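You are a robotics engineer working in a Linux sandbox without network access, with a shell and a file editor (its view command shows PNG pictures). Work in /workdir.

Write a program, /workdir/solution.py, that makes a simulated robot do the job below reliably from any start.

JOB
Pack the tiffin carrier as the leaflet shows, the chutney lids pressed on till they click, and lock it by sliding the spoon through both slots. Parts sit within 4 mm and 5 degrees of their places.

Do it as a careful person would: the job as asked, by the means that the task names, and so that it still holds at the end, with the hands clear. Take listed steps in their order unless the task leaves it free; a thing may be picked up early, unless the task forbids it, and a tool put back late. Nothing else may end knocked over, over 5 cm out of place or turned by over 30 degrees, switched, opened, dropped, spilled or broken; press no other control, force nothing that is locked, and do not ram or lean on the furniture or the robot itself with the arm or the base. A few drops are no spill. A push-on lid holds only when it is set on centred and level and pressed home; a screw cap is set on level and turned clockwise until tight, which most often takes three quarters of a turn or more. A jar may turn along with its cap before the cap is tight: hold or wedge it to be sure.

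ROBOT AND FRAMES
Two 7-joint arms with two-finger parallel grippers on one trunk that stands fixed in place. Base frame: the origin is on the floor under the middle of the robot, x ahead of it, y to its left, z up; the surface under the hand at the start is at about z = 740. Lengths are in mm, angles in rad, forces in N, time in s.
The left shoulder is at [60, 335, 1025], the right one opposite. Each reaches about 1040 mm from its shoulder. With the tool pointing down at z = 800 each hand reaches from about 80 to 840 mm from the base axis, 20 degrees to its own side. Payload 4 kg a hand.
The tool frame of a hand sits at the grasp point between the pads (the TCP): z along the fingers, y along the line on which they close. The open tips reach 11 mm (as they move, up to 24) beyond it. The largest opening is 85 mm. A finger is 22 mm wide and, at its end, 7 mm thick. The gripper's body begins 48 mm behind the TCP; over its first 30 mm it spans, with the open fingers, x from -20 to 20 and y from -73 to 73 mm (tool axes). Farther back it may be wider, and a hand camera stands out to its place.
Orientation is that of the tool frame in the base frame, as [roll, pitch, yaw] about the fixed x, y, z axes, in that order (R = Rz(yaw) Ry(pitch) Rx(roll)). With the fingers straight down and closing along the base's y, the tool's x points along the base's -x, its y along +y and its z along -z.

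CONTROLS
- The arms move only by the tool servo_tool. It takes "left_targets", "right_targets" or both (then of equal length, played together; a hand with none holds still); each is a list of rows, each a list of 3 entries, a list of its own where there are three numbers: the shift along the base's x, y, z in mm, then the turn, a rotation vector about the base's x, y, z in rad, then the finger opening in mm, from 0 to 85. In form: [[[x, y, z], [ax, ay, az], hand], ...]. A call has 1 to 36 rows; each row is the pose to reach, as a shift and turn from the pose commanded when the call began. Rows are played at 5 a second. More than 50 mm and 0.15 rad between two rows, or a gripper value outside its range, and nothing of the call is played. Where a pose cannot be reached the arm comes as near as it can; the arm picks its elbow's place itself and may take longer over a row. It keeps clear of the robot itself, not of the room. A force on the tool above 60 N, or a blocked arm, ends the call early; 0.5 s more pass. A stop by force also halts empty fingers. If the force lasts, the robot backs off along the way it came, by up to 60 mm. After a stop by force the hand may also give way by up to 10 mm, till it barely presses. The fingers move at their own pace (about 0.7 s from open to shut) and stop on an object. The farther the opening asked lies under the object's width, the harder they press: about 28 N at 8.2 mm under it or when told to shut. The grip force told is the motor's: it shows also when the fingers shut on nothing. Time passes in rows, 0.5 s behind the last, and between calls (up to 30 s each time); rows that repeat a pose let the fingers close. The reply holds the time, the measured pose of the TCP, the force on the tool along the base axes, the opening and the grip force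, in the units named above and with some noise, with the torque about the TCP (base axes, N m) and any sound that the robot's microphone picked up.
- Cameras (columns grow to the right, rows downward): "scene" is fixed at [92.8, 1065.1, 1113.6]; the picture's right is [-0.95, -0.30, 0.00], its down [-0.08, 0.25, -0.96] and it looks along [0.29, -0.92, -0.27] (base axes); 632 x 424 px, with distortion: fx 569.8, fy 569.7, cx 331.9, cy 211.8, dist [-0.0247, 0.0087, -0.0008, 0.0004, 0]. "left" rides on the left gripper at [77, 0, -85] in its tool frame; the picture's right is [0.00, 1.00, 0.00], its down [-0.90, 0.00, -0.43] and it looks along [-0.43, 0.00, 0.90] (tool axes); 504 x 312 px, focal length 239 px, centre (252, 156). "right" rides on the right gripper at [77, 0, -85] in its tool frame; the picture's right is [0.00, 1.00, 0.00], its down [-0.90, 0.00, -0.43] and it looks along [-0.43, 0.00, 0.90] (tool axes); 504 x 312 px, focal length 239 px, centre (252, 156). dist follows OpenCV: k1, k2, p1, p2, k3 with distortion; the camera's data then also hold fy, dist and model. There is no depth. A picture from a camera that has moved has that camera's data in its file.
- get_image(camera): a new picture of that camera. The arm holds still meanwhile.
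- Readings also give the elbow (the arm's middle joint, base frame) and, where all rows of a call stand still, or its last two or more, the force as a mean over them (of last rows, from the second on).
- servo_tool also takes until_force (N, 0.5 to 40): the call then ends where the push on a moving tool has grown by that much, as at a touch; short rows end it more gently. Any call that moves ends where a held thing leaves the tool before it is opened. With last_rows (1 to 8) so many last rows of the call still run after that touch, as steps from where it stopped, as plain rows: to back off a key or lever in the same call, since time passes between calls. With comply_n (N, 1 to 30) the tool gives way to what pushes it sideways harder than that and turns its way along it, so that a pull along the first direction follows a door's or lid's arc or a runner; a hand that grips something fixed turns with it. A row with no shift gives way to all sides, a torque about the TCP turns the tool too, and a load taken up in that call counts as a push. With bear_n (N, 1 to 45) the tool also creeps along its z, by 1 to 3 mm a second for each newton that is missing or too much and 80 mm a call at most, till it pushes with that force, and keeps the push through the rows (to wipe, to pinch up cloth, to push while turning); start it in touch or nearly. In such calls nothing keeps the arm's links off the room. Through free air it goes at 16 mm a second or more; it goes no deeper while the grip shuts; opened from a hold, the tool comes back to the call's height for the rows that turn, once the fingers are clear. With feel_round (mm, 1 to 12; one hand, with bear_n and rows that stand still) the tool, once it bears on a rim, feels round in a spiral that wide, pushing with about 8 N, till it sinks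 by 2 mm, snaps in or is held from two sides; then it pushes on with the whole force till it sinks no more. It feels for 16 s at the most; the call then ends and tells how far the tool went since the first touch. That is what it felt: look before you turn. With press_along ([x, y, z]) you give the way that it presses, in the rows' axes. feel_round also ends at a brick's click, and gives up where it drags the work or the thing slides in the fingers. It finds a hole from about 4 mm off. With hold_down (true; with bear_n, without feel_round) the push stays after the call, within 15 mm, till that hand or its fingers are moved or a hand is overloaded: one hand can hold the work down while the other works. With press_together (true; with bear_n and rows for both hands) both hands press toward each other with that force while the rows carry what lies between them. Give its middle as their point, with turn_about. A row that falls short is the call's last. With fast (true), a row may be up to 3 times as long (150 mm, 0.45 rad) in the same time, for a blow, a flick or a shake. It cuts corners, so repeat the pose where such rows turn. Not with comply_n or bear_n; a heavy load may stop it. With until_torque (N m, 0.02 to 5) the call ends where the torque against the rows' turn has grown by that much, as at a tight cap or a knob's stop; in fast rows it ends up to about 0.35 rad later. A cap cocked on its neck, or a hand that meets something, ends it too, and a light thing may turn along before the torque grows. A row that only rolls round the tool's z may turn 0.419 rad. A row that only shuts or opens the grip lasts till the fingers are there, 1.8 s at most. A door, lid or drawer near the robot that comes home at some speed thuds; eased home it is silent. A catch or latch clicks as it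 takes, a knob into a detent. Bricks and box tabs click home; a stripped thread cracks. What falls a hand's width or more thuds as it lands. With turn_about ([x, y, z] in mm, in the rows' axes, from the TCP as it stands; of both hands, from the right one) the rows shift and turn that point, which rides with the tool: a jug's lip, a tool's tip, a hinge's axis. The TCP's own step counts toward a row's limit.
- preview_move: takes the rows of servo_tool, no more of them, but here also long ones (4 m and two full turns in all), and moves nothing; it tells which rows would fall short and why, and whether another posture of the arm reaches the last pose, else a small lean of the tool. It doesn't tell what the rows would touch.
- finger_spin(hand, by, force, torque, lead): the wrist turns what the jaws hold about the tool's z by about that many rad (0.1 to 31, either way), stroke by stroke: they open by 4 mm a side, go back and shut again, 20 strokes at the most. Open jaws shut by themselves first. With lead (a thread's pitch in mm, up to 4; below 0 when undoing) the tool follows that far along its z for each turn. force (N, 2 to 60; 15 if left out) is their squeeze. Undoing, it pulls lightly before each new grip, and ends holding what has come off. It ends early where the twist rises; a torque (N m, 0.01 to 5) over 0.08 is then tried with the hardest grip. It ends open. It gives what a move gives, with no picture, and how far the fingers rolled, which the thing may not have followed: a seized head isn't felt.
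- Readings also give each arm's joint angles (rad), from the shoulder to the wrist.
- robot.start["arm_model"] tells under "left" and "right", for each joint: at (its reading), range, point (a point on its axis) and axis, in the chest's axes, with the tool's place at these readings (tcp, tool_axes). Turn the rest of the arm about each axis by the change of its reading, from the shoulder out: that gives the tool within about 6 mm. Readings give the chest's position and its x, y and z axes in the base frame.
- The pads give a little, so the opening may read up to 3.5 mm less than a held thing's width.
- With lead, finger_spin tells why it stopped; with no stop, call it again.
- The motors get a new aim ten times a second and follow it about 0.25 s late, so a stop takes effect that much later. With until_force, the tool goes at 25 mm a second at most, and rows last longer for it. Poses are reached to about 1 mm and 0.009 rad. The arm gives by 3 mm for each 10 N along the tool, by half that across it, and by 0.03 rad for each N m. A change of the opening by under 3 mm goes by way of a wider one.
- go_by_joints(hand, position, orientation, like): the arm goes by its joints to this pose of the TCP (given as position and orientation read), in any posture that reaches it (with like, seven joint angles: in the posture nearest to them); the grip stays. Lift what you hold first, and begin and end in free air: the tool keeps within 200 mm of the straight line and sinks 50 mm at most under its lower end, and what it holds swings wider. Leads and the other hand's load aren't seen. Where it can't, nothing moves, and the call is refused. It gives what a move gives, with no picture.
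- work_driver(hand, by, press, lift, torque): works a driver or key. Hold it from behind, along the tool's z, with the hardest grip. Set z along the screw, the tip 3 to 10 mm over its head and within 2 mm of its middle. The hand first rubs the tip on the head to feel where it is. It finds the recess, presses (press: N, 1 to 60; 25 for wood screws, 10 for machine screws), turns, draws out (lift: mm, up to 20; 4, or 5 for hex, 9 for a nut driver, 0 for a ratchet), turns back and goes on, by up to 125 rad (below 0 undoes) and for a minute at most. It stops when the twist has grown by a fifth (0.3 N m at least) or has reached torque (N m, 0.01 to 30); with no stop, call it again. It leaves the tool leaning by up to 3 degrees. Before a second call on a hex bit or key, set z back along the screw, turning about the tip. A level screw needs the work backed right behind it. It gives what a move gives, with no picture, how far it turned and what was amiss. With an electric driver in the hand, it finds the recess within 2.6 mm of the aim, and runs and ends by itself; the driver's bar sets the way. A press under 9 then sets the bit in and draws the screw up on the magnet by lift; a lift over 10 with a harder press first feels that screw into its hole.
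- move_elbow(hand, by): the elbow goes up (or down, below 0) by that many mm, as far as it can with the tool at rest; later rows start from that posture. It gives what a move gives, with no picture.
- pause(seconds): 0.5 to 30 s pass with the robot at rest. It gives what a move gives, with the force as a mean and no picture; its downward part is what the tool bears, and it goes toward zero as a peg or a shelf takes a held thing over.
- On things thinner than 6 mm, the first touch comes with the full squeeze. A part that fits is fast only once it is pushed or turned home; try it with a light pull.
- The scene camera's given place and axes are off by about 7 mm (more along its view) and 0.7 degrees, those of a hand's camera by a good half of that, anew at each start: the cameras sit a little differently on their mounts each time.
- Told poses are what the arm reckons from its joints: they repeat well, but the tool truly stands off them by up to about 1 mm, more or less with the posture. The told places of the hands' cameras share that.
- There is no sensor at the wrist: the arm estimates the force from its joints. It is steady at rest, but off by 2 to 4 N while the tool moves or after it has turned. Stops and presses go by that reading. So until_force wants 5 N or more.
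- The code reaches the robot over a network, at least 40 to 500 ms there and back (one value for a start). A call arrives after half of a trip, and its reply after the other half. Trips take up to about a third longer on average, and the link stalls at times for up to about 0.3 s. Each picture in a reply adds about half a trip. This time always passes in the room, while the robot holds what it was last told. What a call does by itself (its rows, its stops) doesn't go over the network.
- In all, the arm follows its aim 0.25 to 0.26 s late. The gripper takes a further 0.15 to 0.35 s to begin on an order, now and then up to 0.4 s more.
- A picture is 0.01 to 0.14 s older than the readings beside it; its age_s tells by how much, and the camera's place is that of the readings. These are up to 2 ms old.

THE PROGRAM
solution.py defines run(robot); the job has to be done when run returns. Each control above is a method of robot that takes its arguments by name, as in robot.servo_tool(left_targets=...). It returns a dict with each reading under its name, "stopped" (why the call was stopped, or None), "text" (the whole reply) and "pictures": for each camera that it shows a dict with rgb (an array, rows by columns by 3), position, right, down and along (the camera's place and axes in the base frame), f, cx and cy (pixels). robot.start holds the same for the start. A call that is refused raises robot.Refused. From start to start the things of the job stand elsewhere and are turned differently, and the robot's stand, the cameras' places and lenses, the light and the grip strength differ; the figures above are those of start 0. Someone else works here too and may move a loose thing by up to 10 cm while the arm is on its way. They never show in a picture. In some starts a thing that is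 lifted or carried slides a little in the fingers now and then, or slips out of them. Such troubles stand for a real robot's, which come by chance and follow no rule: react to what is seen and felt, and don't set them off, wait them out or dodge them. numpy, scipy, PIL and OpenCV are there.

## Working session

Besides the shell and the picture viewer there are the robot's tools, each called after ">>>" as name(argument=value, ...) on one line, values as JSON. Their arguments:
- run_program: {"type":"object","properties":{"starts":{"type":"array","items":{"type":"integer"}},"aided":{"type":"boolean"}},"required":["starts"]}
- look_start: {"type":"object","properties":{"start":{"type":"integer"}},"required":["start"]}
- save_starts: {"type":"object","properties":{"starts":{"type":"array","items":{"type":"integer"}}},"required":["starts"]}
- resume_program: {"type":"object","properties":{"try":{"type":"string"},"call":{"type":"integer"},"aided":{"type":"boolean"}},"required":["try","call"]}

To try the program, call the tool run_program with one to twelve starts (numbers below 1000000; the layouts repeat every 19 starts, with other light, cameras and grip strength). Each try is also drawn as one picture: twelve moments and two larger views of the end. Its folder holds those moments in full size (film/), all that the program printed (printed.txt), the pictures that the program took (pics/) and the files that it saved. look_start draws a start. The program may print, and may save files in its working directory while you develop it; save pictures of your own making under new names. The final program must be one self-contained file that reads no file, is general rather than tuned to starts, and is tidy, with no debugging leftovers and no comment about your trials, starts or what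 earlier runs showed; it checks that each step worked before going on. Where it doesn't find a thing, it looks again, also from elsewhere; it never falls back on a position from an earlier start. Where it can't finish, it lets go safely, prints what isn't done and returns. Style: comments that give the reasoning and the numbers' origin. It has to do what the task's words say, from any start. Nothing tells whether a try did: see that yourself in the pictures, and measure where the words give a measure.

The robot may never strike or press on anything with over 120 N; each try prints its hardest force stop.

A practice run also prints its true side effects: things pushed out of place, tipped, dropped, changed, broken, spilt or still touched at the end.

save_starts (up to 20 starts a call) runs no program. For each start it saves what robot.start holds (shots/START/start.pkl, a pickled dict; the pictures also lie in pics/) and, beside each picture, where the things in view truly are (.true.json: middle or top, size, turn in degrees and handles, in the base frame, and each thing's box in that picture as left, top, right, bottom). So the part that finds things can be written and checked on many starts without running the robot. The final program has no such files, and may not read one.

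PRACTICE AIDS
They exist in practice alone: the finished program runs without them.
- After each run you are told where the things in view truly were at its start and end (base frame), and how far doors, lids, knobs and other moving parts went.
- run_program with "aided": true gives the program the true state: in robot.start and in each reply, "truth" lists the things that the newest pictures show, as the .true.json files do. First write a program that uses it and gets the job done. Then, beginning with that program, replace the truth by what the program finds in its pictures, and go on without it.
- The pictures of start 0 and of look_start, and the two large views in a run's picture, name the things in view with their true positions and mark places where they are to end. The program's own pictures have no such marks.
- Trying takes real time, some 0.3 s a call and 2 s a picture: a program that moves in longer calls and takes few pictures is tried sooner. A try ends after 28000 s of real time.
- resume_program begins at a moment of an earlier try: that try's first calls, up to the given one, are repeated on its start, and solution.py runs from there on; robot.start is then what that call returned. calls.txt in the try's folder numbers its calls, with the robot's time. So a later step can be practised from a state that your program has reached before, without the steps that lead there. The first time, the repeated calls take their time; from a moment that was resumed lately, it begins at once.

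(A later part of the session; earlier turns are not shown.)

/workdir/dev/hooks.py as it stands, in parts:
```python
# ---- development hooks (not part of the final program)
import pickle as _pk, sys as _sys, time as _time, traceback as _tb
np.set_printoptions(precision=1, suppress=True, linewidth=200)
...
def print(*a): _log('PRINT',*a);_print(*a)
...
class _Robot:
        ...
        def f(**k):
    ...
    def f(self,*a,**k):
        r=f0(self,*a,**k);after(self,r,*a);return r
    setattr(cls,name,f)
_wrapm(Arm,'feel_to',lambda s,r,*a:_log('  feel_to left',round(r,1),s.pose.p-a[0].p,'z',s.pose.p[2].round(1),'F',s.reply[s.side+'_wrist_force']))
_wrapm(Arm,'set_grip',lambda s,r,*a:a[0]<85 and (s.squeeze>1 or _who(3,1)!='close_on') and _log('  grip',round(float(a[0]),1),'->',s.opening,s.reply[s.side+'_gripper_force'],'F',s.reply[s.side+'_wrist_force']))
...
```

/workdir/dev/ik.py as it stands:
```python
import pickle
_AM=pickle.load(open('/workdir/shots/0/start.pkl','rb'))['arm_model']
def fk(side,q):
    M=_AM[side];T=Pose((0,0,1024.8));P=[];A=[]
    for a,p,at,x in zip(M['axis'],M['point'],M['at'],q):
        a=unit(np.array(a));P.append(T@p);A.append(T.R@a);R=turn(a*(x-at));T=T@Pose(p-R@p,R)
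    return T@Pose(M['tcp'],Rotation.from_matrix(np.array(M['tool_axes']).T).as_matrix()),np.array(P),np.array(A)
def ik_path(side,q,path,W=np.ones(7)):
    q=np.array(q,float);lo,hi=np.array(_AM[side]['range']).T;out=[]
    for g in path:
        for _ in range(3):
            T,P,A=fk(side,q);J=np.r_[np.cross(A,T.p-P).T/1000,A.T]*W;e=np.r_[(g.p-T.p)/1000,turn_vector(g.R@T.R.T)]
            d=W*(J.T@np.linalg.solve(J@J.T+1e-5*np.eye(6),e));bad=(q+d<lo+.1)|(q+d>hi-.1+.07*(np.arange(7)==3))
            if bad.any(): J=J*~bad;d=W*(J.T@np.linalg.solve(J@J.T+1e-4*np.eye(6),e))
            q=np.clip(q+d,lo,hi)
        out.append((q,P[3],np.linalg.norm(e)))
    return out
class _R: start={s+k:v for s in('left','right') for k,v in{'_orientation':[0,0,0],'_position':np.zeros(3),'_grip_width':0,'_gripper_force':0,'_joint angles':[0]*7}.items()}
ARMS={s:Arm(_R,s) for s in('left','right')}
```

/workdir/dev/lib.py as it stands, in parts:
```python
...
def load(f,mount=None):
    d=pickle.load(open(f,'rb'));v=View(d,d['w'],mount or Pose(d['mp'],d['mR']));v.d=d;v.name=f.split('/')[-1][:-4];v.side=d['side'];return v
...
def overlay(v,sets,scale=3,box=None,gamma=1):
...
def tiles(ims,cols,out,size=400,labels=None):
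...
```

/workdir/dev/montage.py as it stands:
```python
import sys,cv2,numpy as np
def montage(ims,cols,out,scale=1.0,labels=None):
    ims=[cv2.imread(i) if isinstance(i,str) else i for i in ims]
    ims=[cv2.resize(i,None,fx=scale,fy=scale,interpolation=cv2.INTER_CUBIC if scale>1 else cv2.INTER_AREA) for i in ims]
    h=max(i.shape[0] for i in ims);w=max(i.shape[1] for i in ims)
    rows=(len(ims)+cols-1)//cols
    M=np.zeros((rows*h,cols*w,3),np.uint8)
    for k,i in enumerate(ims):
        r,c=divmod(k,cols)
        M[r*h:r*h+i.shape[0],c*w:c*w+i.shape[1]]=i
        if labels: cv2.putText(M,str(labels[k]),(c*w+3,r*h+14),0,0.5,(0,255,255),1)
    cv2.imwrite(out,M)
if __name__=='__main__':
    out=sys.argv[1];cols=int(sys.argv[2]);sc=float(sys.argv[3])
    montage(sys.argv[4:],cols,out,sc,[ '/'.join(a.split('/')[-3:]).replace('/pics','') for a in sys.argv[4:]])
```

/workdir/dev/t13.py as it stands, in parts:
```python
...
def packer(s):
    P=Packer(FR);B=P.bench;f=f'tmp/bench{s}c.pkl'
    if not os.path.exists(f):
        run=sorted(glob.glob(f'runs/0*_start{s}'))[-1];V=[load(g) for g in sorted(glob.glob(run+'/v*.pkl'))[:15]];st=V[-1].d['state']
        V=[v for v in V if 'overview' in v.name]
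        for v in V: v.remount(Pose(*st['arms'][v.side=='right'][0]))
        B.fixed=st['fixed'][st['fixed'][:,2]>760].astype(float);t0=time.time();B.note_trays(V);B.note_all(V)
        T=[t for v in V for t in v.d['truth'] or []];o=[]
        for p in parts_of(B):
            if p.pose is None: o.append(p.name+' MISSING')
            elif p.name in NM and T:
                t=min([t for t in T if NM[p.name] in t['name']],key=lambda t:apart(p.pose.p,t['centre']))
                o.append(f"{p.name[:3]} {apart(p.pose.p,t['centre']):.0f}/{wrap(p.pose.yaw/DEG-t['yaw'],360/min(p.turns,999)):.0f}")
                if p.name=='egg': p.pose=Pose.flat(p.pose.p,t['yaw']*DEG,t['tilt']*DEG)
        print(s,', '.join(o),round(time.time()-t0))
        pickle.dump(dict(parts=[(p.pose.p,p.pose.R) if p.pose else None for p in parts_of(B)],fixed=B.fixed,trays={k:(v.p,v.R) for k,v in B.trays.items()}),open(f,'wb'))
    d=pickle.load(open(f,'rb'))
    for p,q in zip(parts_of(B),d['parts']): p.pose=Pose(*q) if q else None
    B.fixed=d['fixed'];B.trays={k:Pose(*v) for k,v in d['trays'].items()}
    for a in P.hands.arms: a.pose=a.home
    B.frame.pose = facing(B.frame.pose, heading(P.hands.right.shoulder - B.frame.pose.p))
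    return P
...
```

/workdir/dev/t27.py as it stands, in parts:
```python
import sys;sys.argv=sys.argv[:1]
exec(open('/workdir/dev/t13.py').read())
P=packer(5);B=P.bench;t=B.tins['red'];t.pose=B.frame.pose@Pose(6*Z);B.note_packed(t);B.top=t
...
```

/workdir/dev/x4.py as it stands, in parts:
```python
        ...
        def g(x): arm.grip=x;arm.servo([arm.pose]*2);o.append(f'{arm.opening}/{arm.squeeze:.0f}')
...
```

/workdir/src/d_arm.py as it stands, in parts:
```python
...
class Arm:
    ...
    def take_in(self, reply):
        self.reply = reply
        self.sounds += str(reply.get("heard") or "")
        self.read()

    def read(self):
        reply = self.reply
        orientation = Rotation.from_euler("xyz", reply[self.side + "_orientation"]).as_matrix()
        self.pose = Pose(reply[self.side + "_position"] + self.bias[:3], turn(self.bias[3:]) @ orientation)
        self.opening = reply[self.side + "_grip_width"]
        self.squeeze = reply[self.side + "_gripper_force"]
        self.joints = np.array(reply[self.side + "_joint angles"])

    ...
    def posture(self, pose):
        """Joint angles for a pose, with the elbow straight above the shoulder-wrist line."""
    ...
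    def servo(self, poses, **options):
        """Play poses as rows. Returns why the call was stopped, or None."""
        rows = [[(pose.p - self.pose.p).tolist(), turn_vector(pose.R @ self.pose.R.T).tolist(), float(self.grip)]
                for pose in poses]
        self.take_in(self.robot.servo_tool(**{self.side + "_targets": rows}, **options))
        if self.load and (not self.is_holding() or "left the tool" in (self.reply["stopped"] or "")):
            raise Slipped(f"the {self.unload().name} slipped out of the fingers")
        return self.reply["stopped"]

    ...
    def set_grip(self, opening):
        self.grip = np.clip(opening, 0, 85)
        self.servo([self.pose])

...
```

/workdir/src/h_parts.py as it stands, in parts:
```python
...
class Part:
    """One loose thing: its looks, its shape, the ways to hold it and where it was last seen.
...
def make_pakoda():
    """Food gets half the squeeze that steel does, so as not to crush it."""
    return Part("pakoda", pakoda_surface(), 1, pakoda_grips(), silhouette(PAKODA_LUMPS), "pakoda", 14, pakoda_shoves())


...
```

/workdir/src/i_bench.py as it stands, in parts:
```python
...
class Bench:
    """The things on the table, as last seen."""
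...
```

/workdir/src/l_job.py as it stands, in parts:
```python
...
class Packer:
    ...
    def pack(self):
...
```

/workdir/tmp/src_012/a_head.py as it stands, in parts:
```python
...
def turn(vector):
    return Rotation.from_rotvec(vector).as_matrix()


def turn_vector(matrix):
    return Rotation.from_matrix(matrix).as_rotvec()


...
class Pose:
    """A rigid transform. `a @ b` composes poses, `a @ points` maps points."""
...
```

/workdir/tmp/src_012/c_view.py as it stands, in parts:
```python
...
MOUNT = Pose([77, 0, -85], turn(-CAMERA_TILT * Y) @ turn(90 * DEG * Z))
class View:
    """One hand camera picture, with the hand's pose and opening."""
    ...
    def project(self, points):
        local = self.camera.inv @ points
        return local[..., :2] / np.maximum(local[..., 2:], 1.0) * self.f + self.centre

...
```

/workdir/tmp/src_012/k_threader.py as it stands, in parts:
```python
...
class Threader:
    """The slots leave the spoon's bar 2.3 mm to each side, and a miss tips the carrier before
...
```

```bash
cd /workdir && ls tmp/bench*c.pkl | tr '\n' ' '; cat > dev/mock.py <<'E'
# kinematic mock: whole job without vision; reports joint margins, elbow height, troubles
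__name__='x';exec(open('/workdir/dev/t13.py').read());exec(open('/workdir/dev/ik.py').read())
class Mock:
    class Refused(Exception): pass
    def __init__(s,P):
        s.P=P;s.q={a.side:a.posture(a.home) for a in P.hands.arms};s.t=0;s.g=dict(left=85,right=85);s.notes=[];s.low=2000;s.q7=0;s.pics=0
        for a in P.hands.arms: s.q[a.side]=ik_path(a.side,s.q[a.side],[a.home])[-1][0]
    def reply(s,stopped=None):
        r=dict(stopped=stopped,heard='click')
        for k,q in s.q.items():
            T,Pn,_=fk(k,q);r.update({k+'_position':T.p,k+'_orientation':Rotation.from_matrix(T.R).as_euler('xyz'),k+'_grip_width':s.g[k],k+'_gripper_force':0,k+'_joint angles':q,k+'_elbow':Pn[3],k+'_wrist_force':[0,0,0]})
        return r
    def where(s): return '/'.join(f.name for f in __import__('traceback').extract_stack()[4:-3] if f.name not in('follow','servo','attempt','pack'))
    def servo_tool(s,**k):
        for side in s.q:
            if side+'_targets' in k:
                rows=k[side+'_targets'];T=fk(side,s.q[side])[0];path=[Pose(T.p+p,turn(w)@T.R) for p,w,g in rows]
                assert len(rows)<=36
                for a,b in zip([T]+path,path): assert np.linalg.norm(a.p-b.p)<50 and np.linalg.norm(turn_vector(a.R@b.R.T))<.15,s.where()
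                o=ik_path(side,s.q[side],path);s.q[side]=o[-1][0];s.g[side]=rows[-1][2];s.t+=.2*len(rows)+.9
                low=min(e[2] for _,e,_ in o);q7=max(abs(q[6]) for q,_,_ in o);q4=min(q[3] for q,_,_ in o);q6=max(abs(q[5]) for q,_,_ in o);q5=max(abs(q[4]) for q,_,_ in o);err=max(e for _,_,e in o)
                s.low=min(s.low,low);s.q7=max(s.q7,q7)
                if low<1120 or q7>2.9 or err>.004 or q4<.2 or q6>1.93 or q5>2.5: s.notes.append(f'  {side} low{low:.0f} q7 {q7:.2f} q4 {q4:.2f} q5 {q5:.1f} q6 {q6:.2f} err {err*1000:.0f} {T.p.round()}>{path[-1].p.round()} {s.where()}')
        return s.reply()
    def pause(s,seconds): s.t+=seconds+.5;return s.reply()
    def go_by_joints(s,hand,position,orientation,like):
        s.q[hand]=ik_path(hand,like,[Pose(position,Rotation.from_euler('xyz',orientation).as_matrix())])[-1][0];s.t+=4;return s.reply()
    def move_elbow(s,hand,by):
        q=s.q[hand];T=fk(hand,q)[0];s.t+=2.5
        for _ in range(60):
            _,Pn,A=fk(hand,q);n=np.linalg.svd(np.r_[np.cross(A,T.p-Pn).T/1000,A.T])[2][-1]*.05
            c=max((q+n,q-n),key=lambda c:fk(hand,c)[1][3][2])
            if fk(hand,c)[1][3][2]<=Pn[3][2] or abs(c[6])>2.9: break
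            q=ik_path(hand,c,[T])[-1][0]
        s.q[hand]=q;return s.reply()
    def get_image(s,camera):
        C=fk(camera,s.q[camera])[0]@MOUNT;s.t+=1.5;s.pics+=1
        return dict(pictures={camera:dict(rgb=np.zeros((312,504,3)),f=239,cx=252,cy=156,position=C.p,right=C.R[:,0],down=C.R[:,1],along=C.R[:,2])})
rng=np.random.default_rng(0)
Part.sight=lambda s,v,g,*a,**k:(g,.9);Part.sight_held=lambda s,v,g:(g,.9);Part.refine=lambda s,v,g,k:(g,.9);Part.colouring=lambda *a:1
search_edges=lambda v,m,g,*a,**k:(g,.9);fit_edges=lambda v,m,g,*a,**k:g;View.tinted=lambda s,t:s
Threader.carrier_shift=lambda *a:0;Threader.gauge_spoon=lambda *a:True
def _close(s,w,f): s.set_grip(w);s.shut=w;s.robot.t+=2
Arm.close_on=_close;Arm.is_holding=lambda s:s.grip==getattr(s,'shut',0)
Bench.note_all=lambda *a:None
_plan0=plan_move
def plan_move(*a):
    p,d=_plan0(*a);PL.append(f"{a[1].name[:3]}{p.arm.side[0].upper()}{p.cost:.0f}{'' if d else '*'}");return p,d
if os.environ.get('EXTRA'): exec(open(os.environ['EXTRA']).read())
for s in map(int,sys.argv[1:]):
    t0=time.time();P=packer(s);M=Mock(P);P.troubles=(Trouble,Mock.Refused);PL=[]
    for a in P.hands.arms: a.robot=M;a.strength=30;a.take_in(M.reply())
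    P.pack();print(s,f'sim {M.t:.0f} pics {M.pics} low {M.low:.0f} q7 {M.q7:.2f}',*PL,f'({time.time()-t0:.0f}s)');[print(n[:170]) for n in M.notes[:4]];sys.stdout.flush()
E
export OMP_NUM_THREADS=1; (timeout 560 python dev/mock.py 0 1 2 3 4 5 6 7 8 > tmp/m1.txt 2>&1 &) ; timeout 560 python dev/mock.py 9 10 11 12 13 14 15 16 17 18 > tmp/m2.txt 2>&1; cat tmp/m1.txt tmp/m2.txt | cut -c1-200 | head -70
```

```text
tmp/bench0c.pkl tmp/bench3c.pkl tmp/bench5c.pkl 9 frame MISSING, red tin MISSING, yellow tin MISSING, green tin MISSING, tiffin lid MISSING, spoon MISSING, pakoda MISSING, pakoda MISSING, pakoda MISSING, pakoda MISSING, pakoda MISSING, pakoda MISSI
Traceback (most recent call last):
  File "/workdir/dev/mock.py", line 51, in <module>
    t0=time.time();P=packer(s);M=Mock(P);P.troubles=(Trouble,Mock.Refused);PL=[]
                     ~~~~~~^^^
  File "<string>", line 28, in packer
AttributeError: 'NoneType' object has no attribute 'p'
```

```bash
cd /workdir && pkill -f dev/mock.py; sleep 1; cat tmp/m1.txt | cut -c1-200 | head; ls tmp/bench*c.pkl; rm -f tmp/bench9c.pkl tmp/bench1c.pkl; cat > dev/t22.py <<'E'
__name__='x';exec(open('/workdir/dev/t13.py').read())
for s in map(int,sys.argv[1:]): packer(s);sys.stdout.flush()
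E
export OMP_NUM_THREADS=1; python dev/t22.py 1 2 4 6 7 8 9 10 > tmp/m1.txt 2>&1 & python dev/t22.py 11 12 13 14 15 16 17 18 > tmp/m2.txt 2>&1; wait; cat tmp/m1.txt tmp/m2.txt | cut -c1-220
```

```text
tmp/bench0c.pkl
tmp/bench3c.pkl
tmp/bench5c.pkl
tmp/bench9c.pkl
1 fra 1/-0, red 1/-0, yel 2/-0, gre 1/-0, tif 2/-0, spo 0/0, pak 1/-2, pak 1/-1, pak 2/-4, pak 0/-2, pak 0/2, pak 1/-6, egg 1/-2, egg 2/-3, gre 1/0, red 0/-0 32
2 fra 1/-0, red 1/-0, yel 2/-1, gre 1/-0, tif 2/-0, spo 1/-0, pak 1/3, pak 1/-1, pak 1/3, pak 1/-1, pak 1/-2, pak 2/-6, egg 2/1, egg 1/1, gre 1/-0, red 0/0 32
4 fra 2/-0, red 2/0, yel 2/0, gre 2/0, tif 2/0, spo 1/0, pak 1/4, pak 1/1, pak 1/1, pak 2/-1, pak 1/4, pak 1/-3, egg 1/10, egg 0/-4, gre 0/-0, red 1/0 34
6 fra 2/-0, red 2/0, yel 2/0, gre 2/0, tif 3/-0, spo 3/0, pak 2/3, pak 1/3, pak 3/2, pak 2/-1, pak 2/-7, pak 0/-7, egg 1/177, egg 2/-5, gre 2/0, red 1/-0 28
Traceback (most recent call last):
  File "/workdir/dev/t22.py", line 2, in <module>
    for s in map(int,sys.argv[1:]): packer(s);sys.stdout.flush()
                                    ~~~~~~^^^
  File "<string>", line 11, in packer
IndexError: list index out of range
Traceback (most recent call last):
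  File "/workdir/dev/t22.py", line 2, in <module>
    for s in map(int,sys.argv[1:]): packer(s);sys.stdout.flush()
                                    ~~~~~~^^^
  File "<string>", line 11, in packer
IndexError: list index out of range
```

```bash
cd /workdir && ls runs | tr '\n' ' ' | sed 's/_start/:/g'; sed -i "s|run=sorted(glob.glob(f'runs/0\*_start{s}'))\[-1\]|run=[r for r in sorted(glob.glob('runs/0*_start*')) if int(r.split('start')[1].split('_')[0])%19==s and glob.glob(r+'/v014*')][-1]|" dev/t13.py; export OMP_NUM_THREADS=1; python dev/t22.py 7 8 9 10 11 12 > tmp/m1.txt 2>&1 & python dev/t22.py 13 14 15 16 17 18 > tmp/m2.txt 2>&1; wait; cat tmp/m1.txt tmp/m2.txt | cut -c1-220; ls tmp/*.pkl | tr '\n' ' '; df -h . | tail -1
```

```text
002:0 003:0 004:0 005:0 006:20 006:21 006:23 006:25 007:0 007:21 007:24 007:25 007:27 007:29 007:31 007:35 008:0 008:24 008:27 008:29 009:0 010:0 010:1 010:2 010:24 010:27 010:29 010:3 010:4 010:6 011:0 011:1 011:10 011:16 011:3 011:5 011:6 011:8 011:9 012:38 012:39 012:40 012:41 012:42 012:43 012:44 012:45 013:3 013:38 013:39 013:40 013:42 013:43 013:44 013:46 013:47 7 fra 2/0, red 3/0, yel 3/-0, gre 2/0, tif 3/-0, spo 2/-0, pak 2/-4, pak 2/-5, pak 1/3, pak 1/-6, pak 2/-6, pak 2/4, egg 1/-1, egg 2/177, gre 1/0, red 1/-0 29
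8 fra 1/0, red 0/0, yel 2/0, gre 1/-0, tif 1/-0, spo 2/0, pak 1/-1, pak 1/-4, pak 1/-2, pak 1/4, pak 1/1, pak 1/2, egg 1/0, egg 1/3, gre 1/-0, red 1/0 26
9 fra 1/1, red 1/0, yel 2/-1, gre 1/0, tif 1/-0, spo 1/0, pak 2/-1, pak 0/-0, pak 2/-1, pak 2/-1, pak 2/-2, pak 2/2, egg 2/-0, egg 1/179, gre 2/0, red 3/0 26
10 fra 0/-1, red 1/0, yel 2/-0, gre 1/-0, tif 1/-0, spo 1/0, pak 1/-2, pak 1/2, pak 2/3, pak 1/3, pak 1/-7, pak 0/0, egg 2/-13, egg 1/-5, gre 0/-0, red 1/-0 27
Traceback (most recent call last):
  File "/workdir/dev/t22.py", line 2, in <module>
    for s in map(int,sys.argv[1:]): packer(s);sys.stdout.flush()
                                    ~~~~~~^^^
  File "<string>", line 11, in packer
IndexError: list index out of range
Traceback (most recent call last):
  File "/workdir/dev/t22.py", line 2, in <module>
    for s in map(int,sys.argv[1:]): packer(s);sys.stdout.flush()
                                    ~~~~~~^^^
  File "<string>", line 11, in packer
IndexError: list index out of range
tmp/bench0.pkl tmp/bench0b.pkl tmp/bench0c.pkl tmp/bench10c.pkl tmp/bench1b.pkl tmp/bench1c.pkl tmp/bench21.pkl tmp/bench24.pkl tmp/bench24b.pkl tmp/bench25.pkl tmp/bench27.pkl tmp/bench27b.pkl tmp/bench29.pkl tmp/bench29b.pkl tmp/bench2c.pkl tmp/bench31.pkl tmp/bench35.pkl tmp/bench3b.pkl tmp/bench3c.pkl tmp/bench4b.pkl tmp/bench4c.pkl tmp/bench5c.pkl tmp/bench6c.pkl tmp/bench7c.pkl tmp/bench8c.pkl tmp/bench9c.pkl tmp/pak.pkl tmp/pakV30.pkl tmp/pakV36.pkl tmp/pakV42.pkl tmp/pakV60.pkl tmp/q.pkl /dev/vda        252G  4.5G   77G   6% /
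```

```bash
cd /workdir && export OMP_NUM_THREADS=1; timeout 500 python -u dev/mock.py 9 0 1 2 3 4 > tmp/m1.txt 2>&1 & timeout 500 python -u dev/mock.py 8 5 6 7 10 > tmp/m2.txt 2>&1; wait; cat tmp/m1.txt tmp/m2.txt | cut -c1-200 | head -70
```

```text
9 sim 1413 pics 113 low 1246 q7 2.78 redL2 pakL24 pakL24 pakR24 pakL28 pakL3* pakL12 pakR4* pakL12 yelL0 eggL12 eggL9 greL0 greR3 redR3 greL3 redL2 tifL0 spoR4 (70s)
  left low1346 q7 0.21 q4 1.16 q5 0.6 q6 1.96 err 0 [ 471.  262. 1088.]>[471. 262. 998.] post_watch
  left low1348 q7 0.29 q4 1.14 q5 0.5 q6 1.94 err 0 [471. 262. 998.]>[ 471.  262. 1088.] dismiss_watch
no way to grip and place the pakoda
no way to grip and place the pakoda
no way to grip and place the pakoda
no way to grip and place the pakoda
no way to grip and place the pakoda
no way to grip and place the pakoda
Not done: pakodas in it, yellow tin on it, eggs in it, green tin on it, chutney pots in it, lid on the green pot, lid on the red pot, tiffin lid on top, spoon through the slots, spoon pushed home
0 sim 776 pics 74 low 1216 q7 2.95 redL2 pakL24 pakL24 pakL25 pakR26 pakL19 (123s)
  left low1351 q7 2.95 q4 1.46 q5 0.4 q6 1.56 err 0 [ 380.  520. 1130.]>[ 218. -121.  831.] lower_in/fetch/take/hover/travel
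  left low1351 q7 2.95 q4 1.69 q5 0.3 q6 0.83 err 0 [ 218. -121.  831.]>[ 218. -121.  831.] lower_in/fetch/take/hover/set_grip
  left low1347 q7 2.95 q4 1.69 q5 0.3 q6 0.83 err 0 [ 218. -121.  831.]>[ 218. -121.  821.] lower_in/fetch/take/hover/move
  left low1324 q7 2.95 q4 1.70 q5 0.3 q6 0.80 err 0 [ 218. -121.  821.]>[ 218. -121.  771.] lower_in/fetch/take/feel_to
1 sim 1391 pics 111 low 1236 q7 2.72 redL2 pakL24 pakR25 pakR24 pakL26 pakR17 pakL4* pakL12 yelL0 eggL7 eggR7 greL0 greR3 redL2 greR5 redR2 tifL0 spoR4 (68s)
2 sim 1349 pics 112 low 1236 q7 2.80 redL2 pakL24 pakL24 pakL25 pakL26 pakL12 pakL12 yelL0 eggL7 eggR0* eggL7 greL0 greL3 redL3 greL2 redL2 tifL0 spoR5 (57s)
3 sim 1420 pics 116 low 1200 q7 2.58 redL2 pakL24 pakL24 pakL26 pakL0* pakL24 pakL20 pakL5* pakL12 yelL0 eggL10 eggR0* eggL7 greL0 greL2 redL2 greL4 redL2 tifL0 spoR6 (67s)
4 sim 1414 pics 111 low 1202 q7 2.81 redL2 pakR24 pakL24 pakL24 pakL24 pakR12 pakL4* pakL12 yelL0 eggR6 eggL7 greL0 greR2 redL3 greR2 redL2 tifL0 spoR4 (83s)
  left low1305 q7 0.46 q4 0.96 q5 0.9 q6 1.99 err 0 [ 495.  157. 1090.]>[ 495.  157. 1000.] post_watch
  left low1307 q7 0.49 q4 0.95 q5 0.9 q6 1.99 err 0 [ 495.  157. 1000.]>[ 495.  157. 1090.] dismiss_watch
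8 sim 1375 pics 111 low 1217 q7 2.57 redL2 pakL25 pakL24 pakR24 pakL25 pakL14 pakL3* pakR12 yelL0 eggR7 eggR7 greL0 greL2 redR2 greR2 redR2 tifL0 spoR7 (64s)
5 sim 1353 pics 114 low 1203 q7 2.95 redL2 pakL24 pakL24 pakL24 pakL25 pakL14 pakL5* pakL12 yelL0 eggR12 eggR1* eggL7 greL0 greL3 redL5 greL7 redL2 tifL0 spoR5 (61s)
  right low1257 q7 2.92 q4 1.40 q5 1.1 q6 0.81 err 8 [662. -82. 900.]>[ 586. -150.  906.] lower_in/fetch/inspect/inspect_egg/look_at/travel
  right low1221 q7 2.95 q4 1.96 q5 0.7 q6 0.16 err 0 [ 586. -150.  906.]>[ 586. -150.  876.] lower_in/fetch/inspect/inspect_egg/look_at/move
  right low1221 q7 2.95 q4 1.97 q5 0.7 q6 0.10 err 0 [ 586. -150.  876.]>[ 586. -150.  876.] lower_in/fetch/inspect/inspect_egg/look_at/set_grip
  right low1230 q7 2.92 q4 1.22 q5 0.9 q6 0.89 err 0 [ 586. -150.  876.]>[678. -54. 835.] lower_in/fetch/take/hover/travel
6 sim 1431 pics 115 low 1190 q7 2.66 redL2 pakL24 pakL24 pakL25 pakL26 pakR1* pakL12 pakL9* pakL13 yelL0 eggL11 eggL12 greL0 greL3 redR7 greR2* greL2 redR4 tifL0 spoR6 (70s)
7 sim 1428 pics 113 low 1204 q7 2.83 redL2 pakL24 pakR24 pakR24 pakL26 pakR0* pakL12 pakL3* pakL12 yelL0 eggL8 eggL12 greL0 greL3 redL3 greL4 redL2 tifL0 spoR4 (65s)
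  left low1339 q7 0.65 q4 1.05 q5 0.6 q6 1.94 err 0 [ 510.  289. 1091.]>[ 510.  289. 1001.] post_watch
  left low1340 q7 0.68 q4 1.04 q5 0.6 q6 1.94 err 0 [ 510.  289. 1001.]>[ 510.  289. 1091.] dismiss_watch
10 sim 1330 pics 111 low 1201 q7 2.89 redL2 pakL24 pakR24 pakL27 pakL25 pakL20 pakL13* pakL12 yelL0 eggR12 eggL12 greL0 greL3 redL3 greL4 redL2 tifL0 spoR6 (65s)
```

```bash
cd /workdir && for s in 39 42 44; do echo == $s; grep -E "REL|SHOVE|PLAN|PRINT" runs/013_start$s/log.txt | python -c "
import sys,re
last=[]
for l in sys.stdin:
    l=l.strip()
    if 'REL' in l:
        e=re.findall(r'\([^)]*\)',l);ch=[f'{k}{x}' for k,x in enumerate(e) if k>=len(last) or x.split('|')[0]!=last[k].split('|')[0]];last=e;print(' REL',*ch)
    elif 'PLAN' in l: print(l.split('goal')[0].split('PLAN')[1][7:],end='')
    else: print(' ',l.split(' ',2)[2][:200])
print('END',*last)"; done
```

```text
== 39
n left direct 2.0 [0 0 0]  REL
 left direct 24.2 [  0 -22   0]  REL 0(0.5,4.1 2d t0|1.6,4.4 2)
  SHOVE 25 [  0 -23   0] want 4.4 down:0.0,0.0 y0 t0 8.0z0.5:1.3,0.4 y0 t0 10.2z-0.1:3.1,-0.5 y0 t0 up:3.1,-0.5 y0 t0
 REL 0(0.1,0.9 2d t0|1.4,1.4 4)
 right direct 24.4 [180 -22   0]   PRINT the pakoda is not where it was
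 REL
  SHOVE 0 [-160    8    0] want 1.9 down:0.0,0.0 y0 t0 5.1z0.2:0.0,0.0 y0 t0 8.2z0.0:0.7,-0.7 y0 t0 up:0.7,-0.7 y0 t0
 REL 0(-0.8,1.4 2d t0|0.1,1.4 1)
 right direct 24.0 [  0 -22   0]  REL 0(0.1,0.9 2d t0|0.4,1.8 1) 1(1.7,2.3 2d t0|4.7,2.0 -7)
  SHOVE 0 [-143   -4    8] want 5.1 down:0.0,0.0 y0 t0 8.2z-0.1:3.0,0.2 y0 t0 11.2z-0.1:6.0,0.5 y-1 t0 up:6.0,0.5 y-1 t0
 REL 1(-3.3,-1.1 1d t0|0.9,-0.5 -28)
 right direct 24.8 [ -5 -22   0]  REL 1(-2.8,-1.9 1d t0|1.5,-0.4 -37) 2(-1.3,4.9 2d t0|0.8,2.9 18)
  SHOVE 23 [-13 -22   0] want 2.8 down:0.0,0.0 y0 t0 5.6z0.5:0.5,0.9 y0 t0 8.7z0.5:2.2,-0.1 y0 t0 up:2.2,-0.1 y0 t0
 REL 1(-1.9,-1.4 2d t0|1.1,-0.6 -35) 2(-1.3,2.7 2d t0|1.1,1.4 24)
 REL
 left direct 23.8 [  0 -22   0]  REL 0(0.1,0.9 2d t0|-0.2,1.5 -4) 1(-1.9,-1.4 2d t0|0.5,-1.1 -32) 2(-1.3,2.7 2d t0|0.7,1.5 11) 3(0.5,3.9 -3d t0|0.8,3.6 -1)
  SHOVE 0 [-109    0   -4] want 3.7 down:0.0,0.0 y0 t0 6.5z-0.1:2.8,0.4 y0 t1 10.2z0.0:5.8,-0.5 y0 t0 up:6.4,0.3 y0 t0
 REL 0(-0.8,1.4 2d t0|0.2,1.8 2) 3(-1.4,-2.2 -3d t0|-0.9,-2.1 -3)
  SHOVE 25 [-10 -23   0] want 2.1 down:0.0,0.0 y0 t0 5.1z0.3:0.4,0.9 y-1 t0 7.8z-0.2:2.2,0.0 y-1 t0 up:3.1,-0.4 y-2 t0
 REL 2(-1.7,-0.4 0d t0|-0.0,-2.0 23)
  SHOVE 23 [168  23   0] want 2.4 down:0.0,0.0 y0 t0 5.4z0.1:1.4,0.2 y0 t0 7.7z0.6:3.4,1.1 y1 t0 up:4.1,1.9 y1 t0
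 REL 1(-2.5,-0.5 1d t0|0.8,-0.5 -36) 2(-1.3,0.5 0d t0|-0.6,-1.4 8) 3(-1.9,2.3 -2d t0|-0.7,2.3 -5)
  SHOVE 23 [  2 -22   0] want 2.3 down:0.0,0.0 y0 t0 5.6z0.1:0.0,0.0 y0 t0 8.8z0.0:1.4,-0.2 y-1 t0 up:1.4,-0.2 y-1 t0
 REL 3(-2.2,0.9 -3d t0|-2.1,0.6 -2)
  SHOVE 23 [-13 -22   0] want 2.2 down:0.0,0.0 y0 t0 5.6z0.2:0.0,0.0 y0 t0 8.0z0.1:0.5,0.9 y0 t0 up:0.5,0.9 y0 t0
 REL 0(0.1,0.9 2d t0|0.1,2.1 0) 2(-2.2,0.9 0d t0|-0.3,-1.8 23)
 left direct 14.1 [0 0 0]  REL 4(0.8,1.1 0d t0|2.9,1.5 2)
  SHOVE 0 [19  8  0] want 3.3 down:0.0,0.0 y0 t0 6.6z0.2:1.2,0.7 y0 t0 9.0z0.1:3.4,1.1 y0 t0 up:3.4,1.1 y0 t0
 REL 3(-1.7,0.0 -3d t0|-1.5,1.1 -5) 4(-2.0,-1.1 0d t0|-0.8,-0.3 1)
 REL
 left direct 12.3 [180   0   0]  REL 0(0.1,0.9 2d t0|0.6,1.7 -1) 1(-2.5,-0.5 1d t0|1.3,-0.1 -33) 2(-2.2,0.9 0d t0|-0.2,-1.3 9) 3(-1.7,0.0 -3d t0|-1.6,0.6 -6) 4(-2.0,-1.1 0d t0|-0.6,0.1 -3) 5(0.6,4.1 4d t0|0.8,4.1 3)
  SHOVE 30 [174   0   0] want 4.1 down:0.0,0.0 y0 t0 6.7z0.4:2.1,-0.7 y0 t1 10.4z0.2:6.1,-0.1 y0 t0 up:6.1,-0.1 y0 t0
 REL 0(-0.4,0.0 2d t0|0.6,1.8 3) 5(0.0,-2.0 4d t0|-0.7,-2.0 10)
END (-0.4,0.0 2d t0|0.6,1.8 3) (-2.5,-0.5 1d t0|1.4,0.1 -31) (-2.2,0.9 0d t0|-0.2,-0.8 2) (-1.7,0.0 -3d t0|-1.2,0.9 -9) (-2.0,-1.1 0d t0|-0.7,0.1 -2) (0.0,-2.0 4d t0|-0.7,-2.0 10)
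== 42
n left direct 1.9 [180   0   0]  REL
 right direct 26.0 [  0 -22   0]  REL 0(-1.2,4.2 -3d t0|-1.0,6.1 -5)
  SHOVE 25 [  8 -23   0] want 6.1 down:-0.9,0.5 y0 t0 9.4z0.6:0.5,0.9 y1 t0 11.4z0.2:2.7,0.7 y0 t0 up:3.6,0.2 y0 t0
 REL 0(-0.8,1.4 -4d t0|-0.4,3.0 -2)
  SHOVE 23 [  9 -23   0] want 3.0 down:0.0,0.0 y0 t0 6.3z0.6:0.0,0.0 y0 t0 9.1z0.5:0.0,0.0 y0 t0 up:0.0,0.0 y0 t0
 REL
 left direct 24.0 [  5 -22   0]   PRINT the pakoda slipped out of the fingers
 REL
  SHOVE 23 [  8 -23   0] want 1.7 down:0.0,0.0 y0 t0 5.1z0.7:0.0,0.0 y0 t0 7.1z0.4:0.8,-0.6 y0 t0 up:0.8,-0.6 y0 t0
 REL 0(-1.3,0.5 -4d t0|-1.6,0.6 -5)
 right direct 24.5 [-175  -22    0]  REL 0(-2.2,1.0 -4d t0|-1.9,1.4 -7) 1(-0.3,-1.2 3d t0|-1.2,-0.0 4)
 right direct 23.4 [  0 -22   0]  REL 0(-1.3,0.5 -4d t0|-2.0,1.2 -3) 1(0.6,-0.7 4d t0|-1.6,0.1 6) 2(0.6,4.0 5d t0|2.4,1.6 15)
  SHOVE 0 [-176    8    0] want 2.8 down:0.0,0.0 y0 t0 6.4z0.4:0.0,0.0 y0 t0 9.4z0.1:0.0,0.0 y0 t0 up:0.0,0.0 y0 t0
 REL
  SHOVE 0 [-171    8    0] want 3.6 down:0.0,0.0 y0 t0 6.4z0.1:0.0,0.0 y0 t0 10.2z-0.0:0.0,0.0 y0 t0 up:0.0,0.0 y0 t0
 REL
  SHOVE 0 [10 -4  8] want 3.4 down:0.0,0.0 y0 t0 6.7z0.2:0.1,1.4 y0 t0 9.6z-0.0:2.3,1.9 y-1 t0 up:2.3,1.9 y-1 t0
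 REL 0(-2.2,1.0 -4d t0|-1.7,1.1 -8) 1(-0.8,-0.3 4d t0|-1.3,0.4 6) 2(-0.8,1.4 4d t0|-0.1,0.5 17)
 left direct 24.8 [  0 -22   0]  REL 3(-1.9,1.0 -2d t0|-1.6,0.4 7)
 right direct 12.1 [0 0 0]  REL 0(-1.3,0.5 -4d t0|-1.9,0.5 -1) 1(0.0,0.2 4d t0|-1.1,0.0 6) 3(-1.1,1.5 -2d t0|-0.9,0.8 -4) 4(2.9,3.3 3d t0|1.9,3.4 -1)
  SHOVE 28 [-15  -8   0] want 3.8 down:0.0,0.0 y0 t0 8.1z-0.5:0.0,0.0 y0 t0 9.9z0.0:1.2,-0.7 y0 t0 up:1.2,-0.7 y0 t0
 REL 4(2.0,2.3 3d t0|2.1,2.3 4)
  SHOVE 0 [21  8  0] want 2.9 down:0.0,0.0 y0 t0 6.0z0.6:0.0,0.0 y0 t0 9.0z0.1:2.2,0.1 y0 t0 up:2.7,1.0 y0 t0
 REL 4(-0.0,0.2 3d t0|0.2,0.7 6)
 REL
 left direct 12.1 [0 0 0]   PRINT the pakoda slipped out of the fingers
 REL 0(-1.3,0.5 -4d t0|-1.8,1.2 -6) 1(0.0,0.2 4d t0|-1.2,0.0 7) 2(-0.8,1.4 4d t0|0.1,0.2 15) 3(-1.1,1.5 -2d t0|-0.8,0.8 -1) 4(-0.0,0.2 3d t0|-0.2,1.2 -3)
 left direct 12.2 [180   0   0]  REL 5(-1.0,-0.8 5d t0|-0.5,-1.3 7)
END (-1.3,0.5 -4d t0|-1.3,0.8 -1) (0.0,0.2 4d t0|-1.2,-0.5 7) (-0.8,1.4 4d t0|0.2,1.4 10) (-1.1,1.5 -2d t0|-0.5,0.7 -4) (-0.0,0.2 3d t0|0.1,1.3 1) (-1.0,-0.8 5d t0|-0.5,-1.3 7)
== 44
n left direct 2.0 [180   0   0]  REL
 left direct 27.5 [180 -22   0]   PRINT the pakoda slipped out of the fingers
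 REL 0(-0.1,2.1 0d t0|0.9,2.1 3)
  SHOVE 23 [-179  -23    0] want 2.0 down:0.0,0.0 y0 t0 5.3z0.2:0.0,0.0 y0 t0 8.3z-0.3:2.7,0.8 y1 t0 up:2.7,0.8 y1 t0
 REL 0(0.9,-0.6 1d t0|2.1,-0.3 6)
 right direct 24.0 [  5 -22   0]  REL 1(-0.7,4.8 -3d t0|-0.3,4.5 -2)
  SHOVE 23 [ -2 -22   0] want 4.4 down:0.0,0.0 y0 t0 6.9z0.3:0.8,0.6 y0 t0 10.7z0.4:2.8,-0.3 y0 t0 up:2.8,-0.3 y-1 t0
 REL 0(1.8,-1.0 2d t0|1.9,-0.5 5) 1(-1.2,2.0 -4d t0|-1.7,1.8 1)
  SHOVE 25 [  0 -23   0] want 1.9 down:0.0,0.0 y0 t0 5.5z0.3:0.0,0.0 y0 t0 7.4z0.3:1.9,-1.1 y0 t0 up:2.8,-0.5 y0 t0
 REL 1(-1.6,-0.7 -4d t0|-2.4,-0.1 1)
 left direct 32.4 [175 -22   0]   PRINT the pakoda is not where it was
 REL
 REL
 left direct 26.3 [175 -22   0]  REL 0(1.8,-1.0 2d t0|2.3,-0.4 1) 1(-1.6,-0.7 -4d t0|-2.6,-0.3 -3) 2(-0.0,-0.2 -7d t0|0.4,-1.1 -9)
 REL
 left direct 21.8 [  0 -22   0]  REL 0(1.8,-1.0 2d t0|1.0,-1.1 1) 1(-1.6,-0.7 -4d t0|-3.3,-0.8 -2) 2(-0.0,-0.2 -7d t0|1.3,-0.8 -11) 3(1.1,2.4 -3d t0|2.1,3.4 -3)
  SHOVE 0 [-118    4    0] want 4.0 down:0.0,0.0 y0 t0 7.2z-0.1:0.9,-0.4 y0 t0 10.8z-0.2:4.1,-0.6 y0 t0 up:4.1,-0.6 y0 t0
 REL 3(-1.6,-0.7 -3d t0|0.4,-0.2 -7)
 left direct 13.9 [180   0   0]  REL 3(-1.1,-1.6 -3d t0|0.1,-1.6 3) 4(0.9,2.8 2d t0|1.4,4.0 -2)
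  SHOVE 28 [170  -7   0] want 4.2 down:0.0,0.0 y0 t0 7.5z0.3:0.0,0.0 y-1 t0 9.9z0.1:2.2,-0.4 y-1 t0 up:2.2,-0.4 y-1 t0
 REL 0(1.3,-1.9 1d t0|1.1,-0.3 2) 1(-1.6,-0.7 -5d t0|-2.2,-0.4 -1) 3(-1.6,-0.7 -4d t0|0.3,-1.4 -5) 4(0.1,0.8 1d t0|1.2,2.1 -3)
  SHOVE 28 [167  -7   0] want 2.4 down:0.0,0.0 y0 t0 5.4z0.1:-1.3,0.6 y0 t0 7.4z-0.4:-0.4,0.9 y0 t0 up:0.6,1.3 y0 t0
 REL 0(1.8,-1.0 1d t0|1.9,0.0 6) 1(-2.2,0.1 -5d t0|-2.2,-0.5 -1) 2(0.4,-1.5 -7d t0|0.6,-0.6 -5) 3(-0.8,-0.2 -4d t0|0.3,-1.8 -4) 4(1.2,-0.1 1d t0|1.0,0.9 2)
 REL
  PRINT the pakoda slipped out of the fingers
 REL 0(1.8,-1.0 1d t0|1.6,-0.8 1) 1(-2.2,0.1 -5d t0|-2.0,-0.4 -3) 2(0.4,-1.5 -7d t0|1.0,-0.7 -3) 3(-0.8,-0.2 -4d t0|0.1,-0.9 -3) 4(1.2,-0.1 1d t0|0.8,0.5 -1)
 REL
 left direct 12.6 [0 0 0]  REL 0(1.8,-1.0 1d t0|2.1,-0.0 7) 1(-2.2,0.1 -5d t0|-1.7,-0.1 -3) 2(0.4,-1.5 -7d t0|0.4,-0.4 -0) 3(-0.8,-0.2 -4d t0|0.1,-1.7 -1) 4(1.2,-0.1 1d t0|1.0,0.6 -3) 5(0.8,3.8 3d t1|1.0,5.3 10)
  SHOVE 28 [-21   8   0] want 5.4 down:0.0,0.0 y0 t1 9.3z0.4:2.6,1.8 y0 t1 10.8z-0.4:4.8,1.4 y0 t1 up:4.8,1.4 y0 t1
 REL 0(1.4,-1.1 2d t0|1.5,-0.3 3) 1(-1.6,-1.5 -4d t0|-2.1,-0.3 2) 2(0.9,0.2 -6d t0|0.8,-0.7 -5) 3(-1.4,-0.1 -3d t0|0.5,-1.6 -2) 4(0.2,0.5 2d t0|1.0,1.0 -4) 5(1.3,-0.4 4d t1|1.1,-0.5 1)
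END (1.4,-1.1 2d t0|1.5,-0.3 3) (-1.6,-1.5 -4d t0|-2.1,-0.3 2) (0.9,0.2 -6d t0|0.8,-0.7 -5) (-1.4,-0.1 -3d t0|0.5,-1.6 -2) (0.2,0.5 2d t0|1.0,1.0 -4) (1.3,-0.4 4d t1|1.1,-0.5 1)
```

```bash
cd /workdir && cat src/g_colour.py; sed -n 75,205p src/c_view.py
```

```text
# ---------------------------------------------------------------- the coloured parts

TINTS = {"pakoda": (0.42, 0.5), "egg": (0.31, 0.17), "red": (0.75, -0.05), "green": (-0.54, 0.32)}
POT_RADIUS, POT_HEIGHT, CAP_RADIUS, CAP_HEIGHT, CAP_SEAT = 22.4, 32.0, 26.0, 10.0, 24.5
EGG_DIPS = (2 * DEG, 20 * DEG)  # the slopes at which an egg comes to rest
# All pakodas have the same lumps; this hull was fitted to their outlines from all sides.
PAKODA_LUMPS = np.array([
    (-4.4, 6.9, 0), (-10.6, -9.2, 0.4), (-13.8, -0.9, 1.2), (-9.3, -11.4, 2.5), (-14.4, -3.9, 2.6),
    (13.3, 4.8, 3.5), (13.4, -7.9, 3.8), (-1.2, -14, 4.2), (-12.7, -9.2, 4.4), (9, -13.8, 5),
    (-16.3, 2.3, 5.5), (-2.2, 13.3, 6.4), (-10.8, 10, 7.2), (3.6, -15, 8.4), (8.1, -14.5, 8.5),
    (7.4, 14, 9), (-7.8, -12.9, 9.4), (16.5, -3.6, 10.2), (9.4, 12.4, 10.8), (11.1, -13, 11.1),
    (16.3, 2.5, 11.3), (15.8, -6.5, 11.9), (-5.2, 13.3, 12.2), (1.7, 14.3, 12.6), (-13.2, 8.2, 12.6),
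    (-15.5, -2.5, 12.8), (-9.5, -9.7, 15), (15.3, 2.4, 15.6), (-13.8, 2.6, 15.8), (-8, 10.4, 16.8),
    (1.2, 12.6, 17.1), (4.5, -11.5, 18.4), (7.5, -8.3, 20), (7.9, 5.9, 20.2), (8.8, -4.1, 20.9),
    (1.8, -9.7, 21.1)])


def lathe(*profile):
    """Points on a round thing, given (radius, z) pairs."""
    return np.concatenate([ring(radius, z)[:, 0] for radius, z in profile])


def pakoda_surface():
    """To the fingers a pakoda is a smooth dome, 24 high on a foot of 34 by 30."""
    return lathe(*[(15 * np.cos(a), 24 * np.sin(a)) for a in np.linspace(0, 1.4, 6)]) * [17 / 15, 1, 1]


def egg_surface():
    """Its origin is its middle, x runs to its pointed end."""
    along, around = np.meshgrid(np.linspace(0, np.pi, 25), np.linspace(0, 2 * np.pi, 24, endpoint=False))
    radius = 21 * np.sin(along) * (1 - 0.08 * np.cos(along))
    return np.dstack([27.4 * np.cos(along), radius * np.cos(around), radius * np.sin(around)]).reshape(-1, 3)


def find_patches(views, tint, z, smallest, largest):
    """Middles of the patches of a tint, seen on a level plane, whose radius lies in this range."""
    places = np.dstack(np.meshgrid(np.arange(120, 860, 2), np.arange(-620, 760, 2), z)).astype(float)
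    amount = sum(sample(view.tinted(tint).rgb[..., 0] * view.clear, view.project(places)) for view in views)
    count = sum(view.sees(places).astype(int) for view in views)
    mask = (amount > 50 * np.maximum(count, 1)).astype(np.uint8)
    outlines, family = cv2.findContours(mask, cv2.RETR_CCOMP, cv2.CHAIN_APPROX_SIMPLE)
    for k, outline in enumerate(outlines):  # a highlight makes a hole
        if family[0, k, 3] >= 0 and cv2.contourArea(outline) < 500:
            cv2.drawContours(mask, outlines, k, 1, -1)
    radius = 2 * cv2.GaussianBlur(cv2.distanceTransform(mask, cv2.DIST_L2, 5), (0, 0), 1)
    peaks = (radius == cv2.dilate(radius, np.ones((19, 19)))) & (radius > smallest) & (radius < largest)
    return places[peaks]


            twin = self.tints[tint] = copy.copy(self)
            twin.rgb = np.dstack([120 * amount, 0.25 * self.rgb * near[..., None]]).astype(np.float32)
            twin.edge_maps = {}
        return self.tints[tint]

    def edge_map(self, blur):
        """Edge direction as (cos, sin) of its doubled angle, so that dark-to-light and
        light-to-dark count alike: polished steel shows either. Strong edges saturate."""
        if blur not in self.edge_maps:
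            smooth = cv2.GaussianBlur(self.rgb, (0, 0), 0.7)
            gx, gy = (cv2.Sobel(smooth, -1, *order, scale=1 / 8) for order in ((1, 0), (0, 1)))
            power = (gx * gx + gy * gy).mean(2) + 5.0 ** 2
            field = np.dstack([(gx * gx - gy * gy).mean(2), (2 * gx * gy).mean(2)]) / power[..., None]
            self.edge_maps[blur] = cv2.GaussianBlur(field * self.clear[..., None], (0, 0), blur)
        return self.edge_maps[blur]

    def outline(self, edges):
        """Pixels of an edge model's points, and the normals to the edges there."""
        ends = self.project(edges)
        along = unit(ends[..., 1, :] - ends[..., 0, :])
        return ends[..., 0, :], along[..., ::-1] * [-1, 1]

    def find_edges(self, pixels, normals, reach):
        """How far along each normal the clearest edge within reach lies, and its weight."""
        steps = np.arange(-reach - 1, reach + 1.01, 0.25)
        line = pixels[:, None] + normals[:, None] * steps[:, None]
        side = normals[:, None, ::-1] * [-1, 1]
        profile = sum(sample(self.rgb, line + side * k, cv2.INTER_CUBIC) for k in (-1, 0, 1)) / 3
        contrast = np.linalg.norm(profile[:, 4:] - profile[:, :-4], axis=2)
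        steps = steps[2:-2]
        before, here, after = contrast[:, :-2], contrast[:, 1:-1], contrast[:, 2:]
        peaks = here * (here >= before) * (here > after)
        best = (np.sqrt(peaks) * np.exp(-0.5 * (steps[1:-1] / reach) ** 2)).argmax(1)
        before, here, after, peak = (a[np.arange(len(best)), best] for a in (before, here, after, peaks))
        gap = steps[1:-1][best] + 0.125 * np.clip((after - before) / (2 * here - before - after + 1e-6), -1, 1)
        visible = sample(self.clear, line[:, [0, -1]], cv2.INTER_NEAREST).all(1)
        return gap, visible * peak ** 2 / (peak ** 2 + 12.0 ** 2)


def sample(image, pixels, interpolation=cv2.INTER_LINEAR):
    """The image's values at any array of pixel places; 0 outside of it."""
    flat = np.clip(pixels, -999, 9999).astype(np.float32).reshape(-1, 2)
    grid = np.pad(flat, ((0, -len(flat) % 256 + 256), (0, 0))).reshape(-1, 256, 2)
    values = cv2.remap(image, grid, None, interpolation)
    return values.reshape(-1, *image.shape[2:])[:len(flat)].reshape(np.shape(pixels)[:-1] + image.shape[2:])


# An edge model is an array (n, 2, 3): points on a thing's edges, each with a
# second point 1 mm farther along that edge.

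def line(a, b, spacing=2.0):
    a, b = np.array(a, float), np.array(b, float)
    count = max(2, round(np.linalg.norm(b - a) / spacing))
    points = a + (b - a) * ((np.arange(count) + 0.5) / count)[:, None]
    return np.stack([points, points + unit(b - a)], 1)


def ring(radius, z, spacing=3.0):
    angles = np.linspace(0, 2 * np.pi, max(6, round(2 * np.pi * radius / spacing)), endpoint=False)
    out = np.stack([np.cos(angles), np.sin(angles), 0 * angles], 1)
    return np.stack([out * radius, out * radius + np.cross(Z, out)], 1) + Z * z


def silhouette(points):
    """The edge model of a convex thing, given points all over its surface."""
    def model(eye):
        axes = np.linalg.svd((points.mean(0) - eye)[None])[2]
        local = (points - eye) @ axes.T
        flat = (local[:, 1:] / local[:, :1] * np.linalg.norm(eye)).astype(np.float32)
        loop = cv2.convexHull(flat, returnPoints=False).ravel()
        loop = np.r_[loop, loop[0]]
        way = np.r_[0, np.linalg.norm(np.diff(flat[loop], axis=0), axis=1).cumsum()]
        at = np.linspace(0, way[-1], 64, endpoint=False)[:, None] + [0, 1]
        return np.dstack([np.interp(at % way[-1], way, column) for column in points[loop].T])
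    return model


def mirrored(edges, *axes):
    edges = np.concatenate(edges)
    for axis in axes:
        edges = np.concatenate([edges, edges * (1 - 2 * axis)])
    return edges


def search_edges(views, model, guess, span, step, yaws=(0.0,), blur=1.5):
    """The pose, on a level grid round the guess, at which a model best covers the edges seen."""
    ticks = np.arange(-span, span + 0.01, step)
    shifts = np.array([[x, y, 0] for x in ticks for y in ticks])
    best = (-np.inf, guess)
    for yaw in yaws:
        pose = Pose(guess.p, turn(Z * yaw) @ guess.R)
        score = 0
        for view in views:
            edges = pose @ model(pose.inv @ view.camera.p)
            nx, ny = view.outline(edges)[1].T
            seen = sample(view.edge_map(blur), view.project(edges[:, 0] + shifts[:, None]))
            score = score + (seen[..., 0] * (nx * nx - ny * ny) + seen[..., 1] * 2 * nx * ny).mean(1)
        if score.max() > best[0]:
            best = (score.max(), pose + shifts[score.argmax()])
    return best[1], best[0] / len(views)


def fit_edges(views, model, guess, slack, reaches=(3, 2, 1.5, 1.5)):
    """Refine a pose until the model lies on the edges seen.

    `model(eye)` gives the edges that show from a camera place in the thing's own axes.
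    `slack` tells how far the guess may be off along and about those axes.
    """
    slack, state = np.array(slack, float), np.zeros(6)
    for reach in reaches:
        pose = guess.nudged(state * slack)
        found = []
        for view in views:
            edges = model(pose.inv @ view.camera.p)
            pixels, normals = view.outline(pose @ edges)
            moved = [view.project(guess.nudged((state + 0.01 * e) * slack) @ edges[:, 0]) for e in np.eye(6)]
            slopes = ((np.array(moved) - pixels) * normals).sum(2).T / 0.01
            found.append((slopes, *view.find_edges(pixels, normals, reach)))
        slopes, gaps, weights = (np.concatenate(column) for column in zip(*found))
        change = np.zeros(6)
        for scale in np.geomspace(reach, reach / 3, 5):  # Cauchy weights drop stray edges
            trust = weights / (1 + ((gaps - slopes @ change) / scale) ** 2)
            change = np.linalg.solve((slopes.T * trust) @ slopes + np.eye(6), (slopes.T * trust) @ gaps - state)
        state += change
    return guess.nudged(state * slack)


def score_of(sighting):
    return sighting[1]
```

```bash
cd /workdir && cat > dev/t23.py <<'E'
exec(open('dev/lib.py').read())
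import re
pk=make_pakoda();ims=[]
for run in ('013_start39','013_start42','013_start44','012_start40','012_start41','012_start45'):
    L=open(f'runs/{run}/log.txt').read().split('\n');name=None
    for l in L:
        if ' look v' in l: cur=l.split()[3]
        if 'REL red' in l: name=cur
    v=load(f'runs/{run}/{name}.pkl');T=v.d['truth'];tin=[t for t in T if 'red-b' in t['name']][0]
    uv=v.project(np.array(tin['centre']));ims.append(overlay(v,[],4,[uv[0]-62,uv[1]-62,uv[0]+62,uv[1]+62]));print(run,name)
tiles(ims,3,'tmp/a.png',440)
E
python dev/t23.py
```

```text
013_start39 v130_l_look_at__look
013_start42 v119_l_look_at__look
013_start44 v123_l_look_at__look
012_start40 v077_l_look_at__look
012_start41 v069_l_look_at__look
012_start45 v093_r_look_at__look
```

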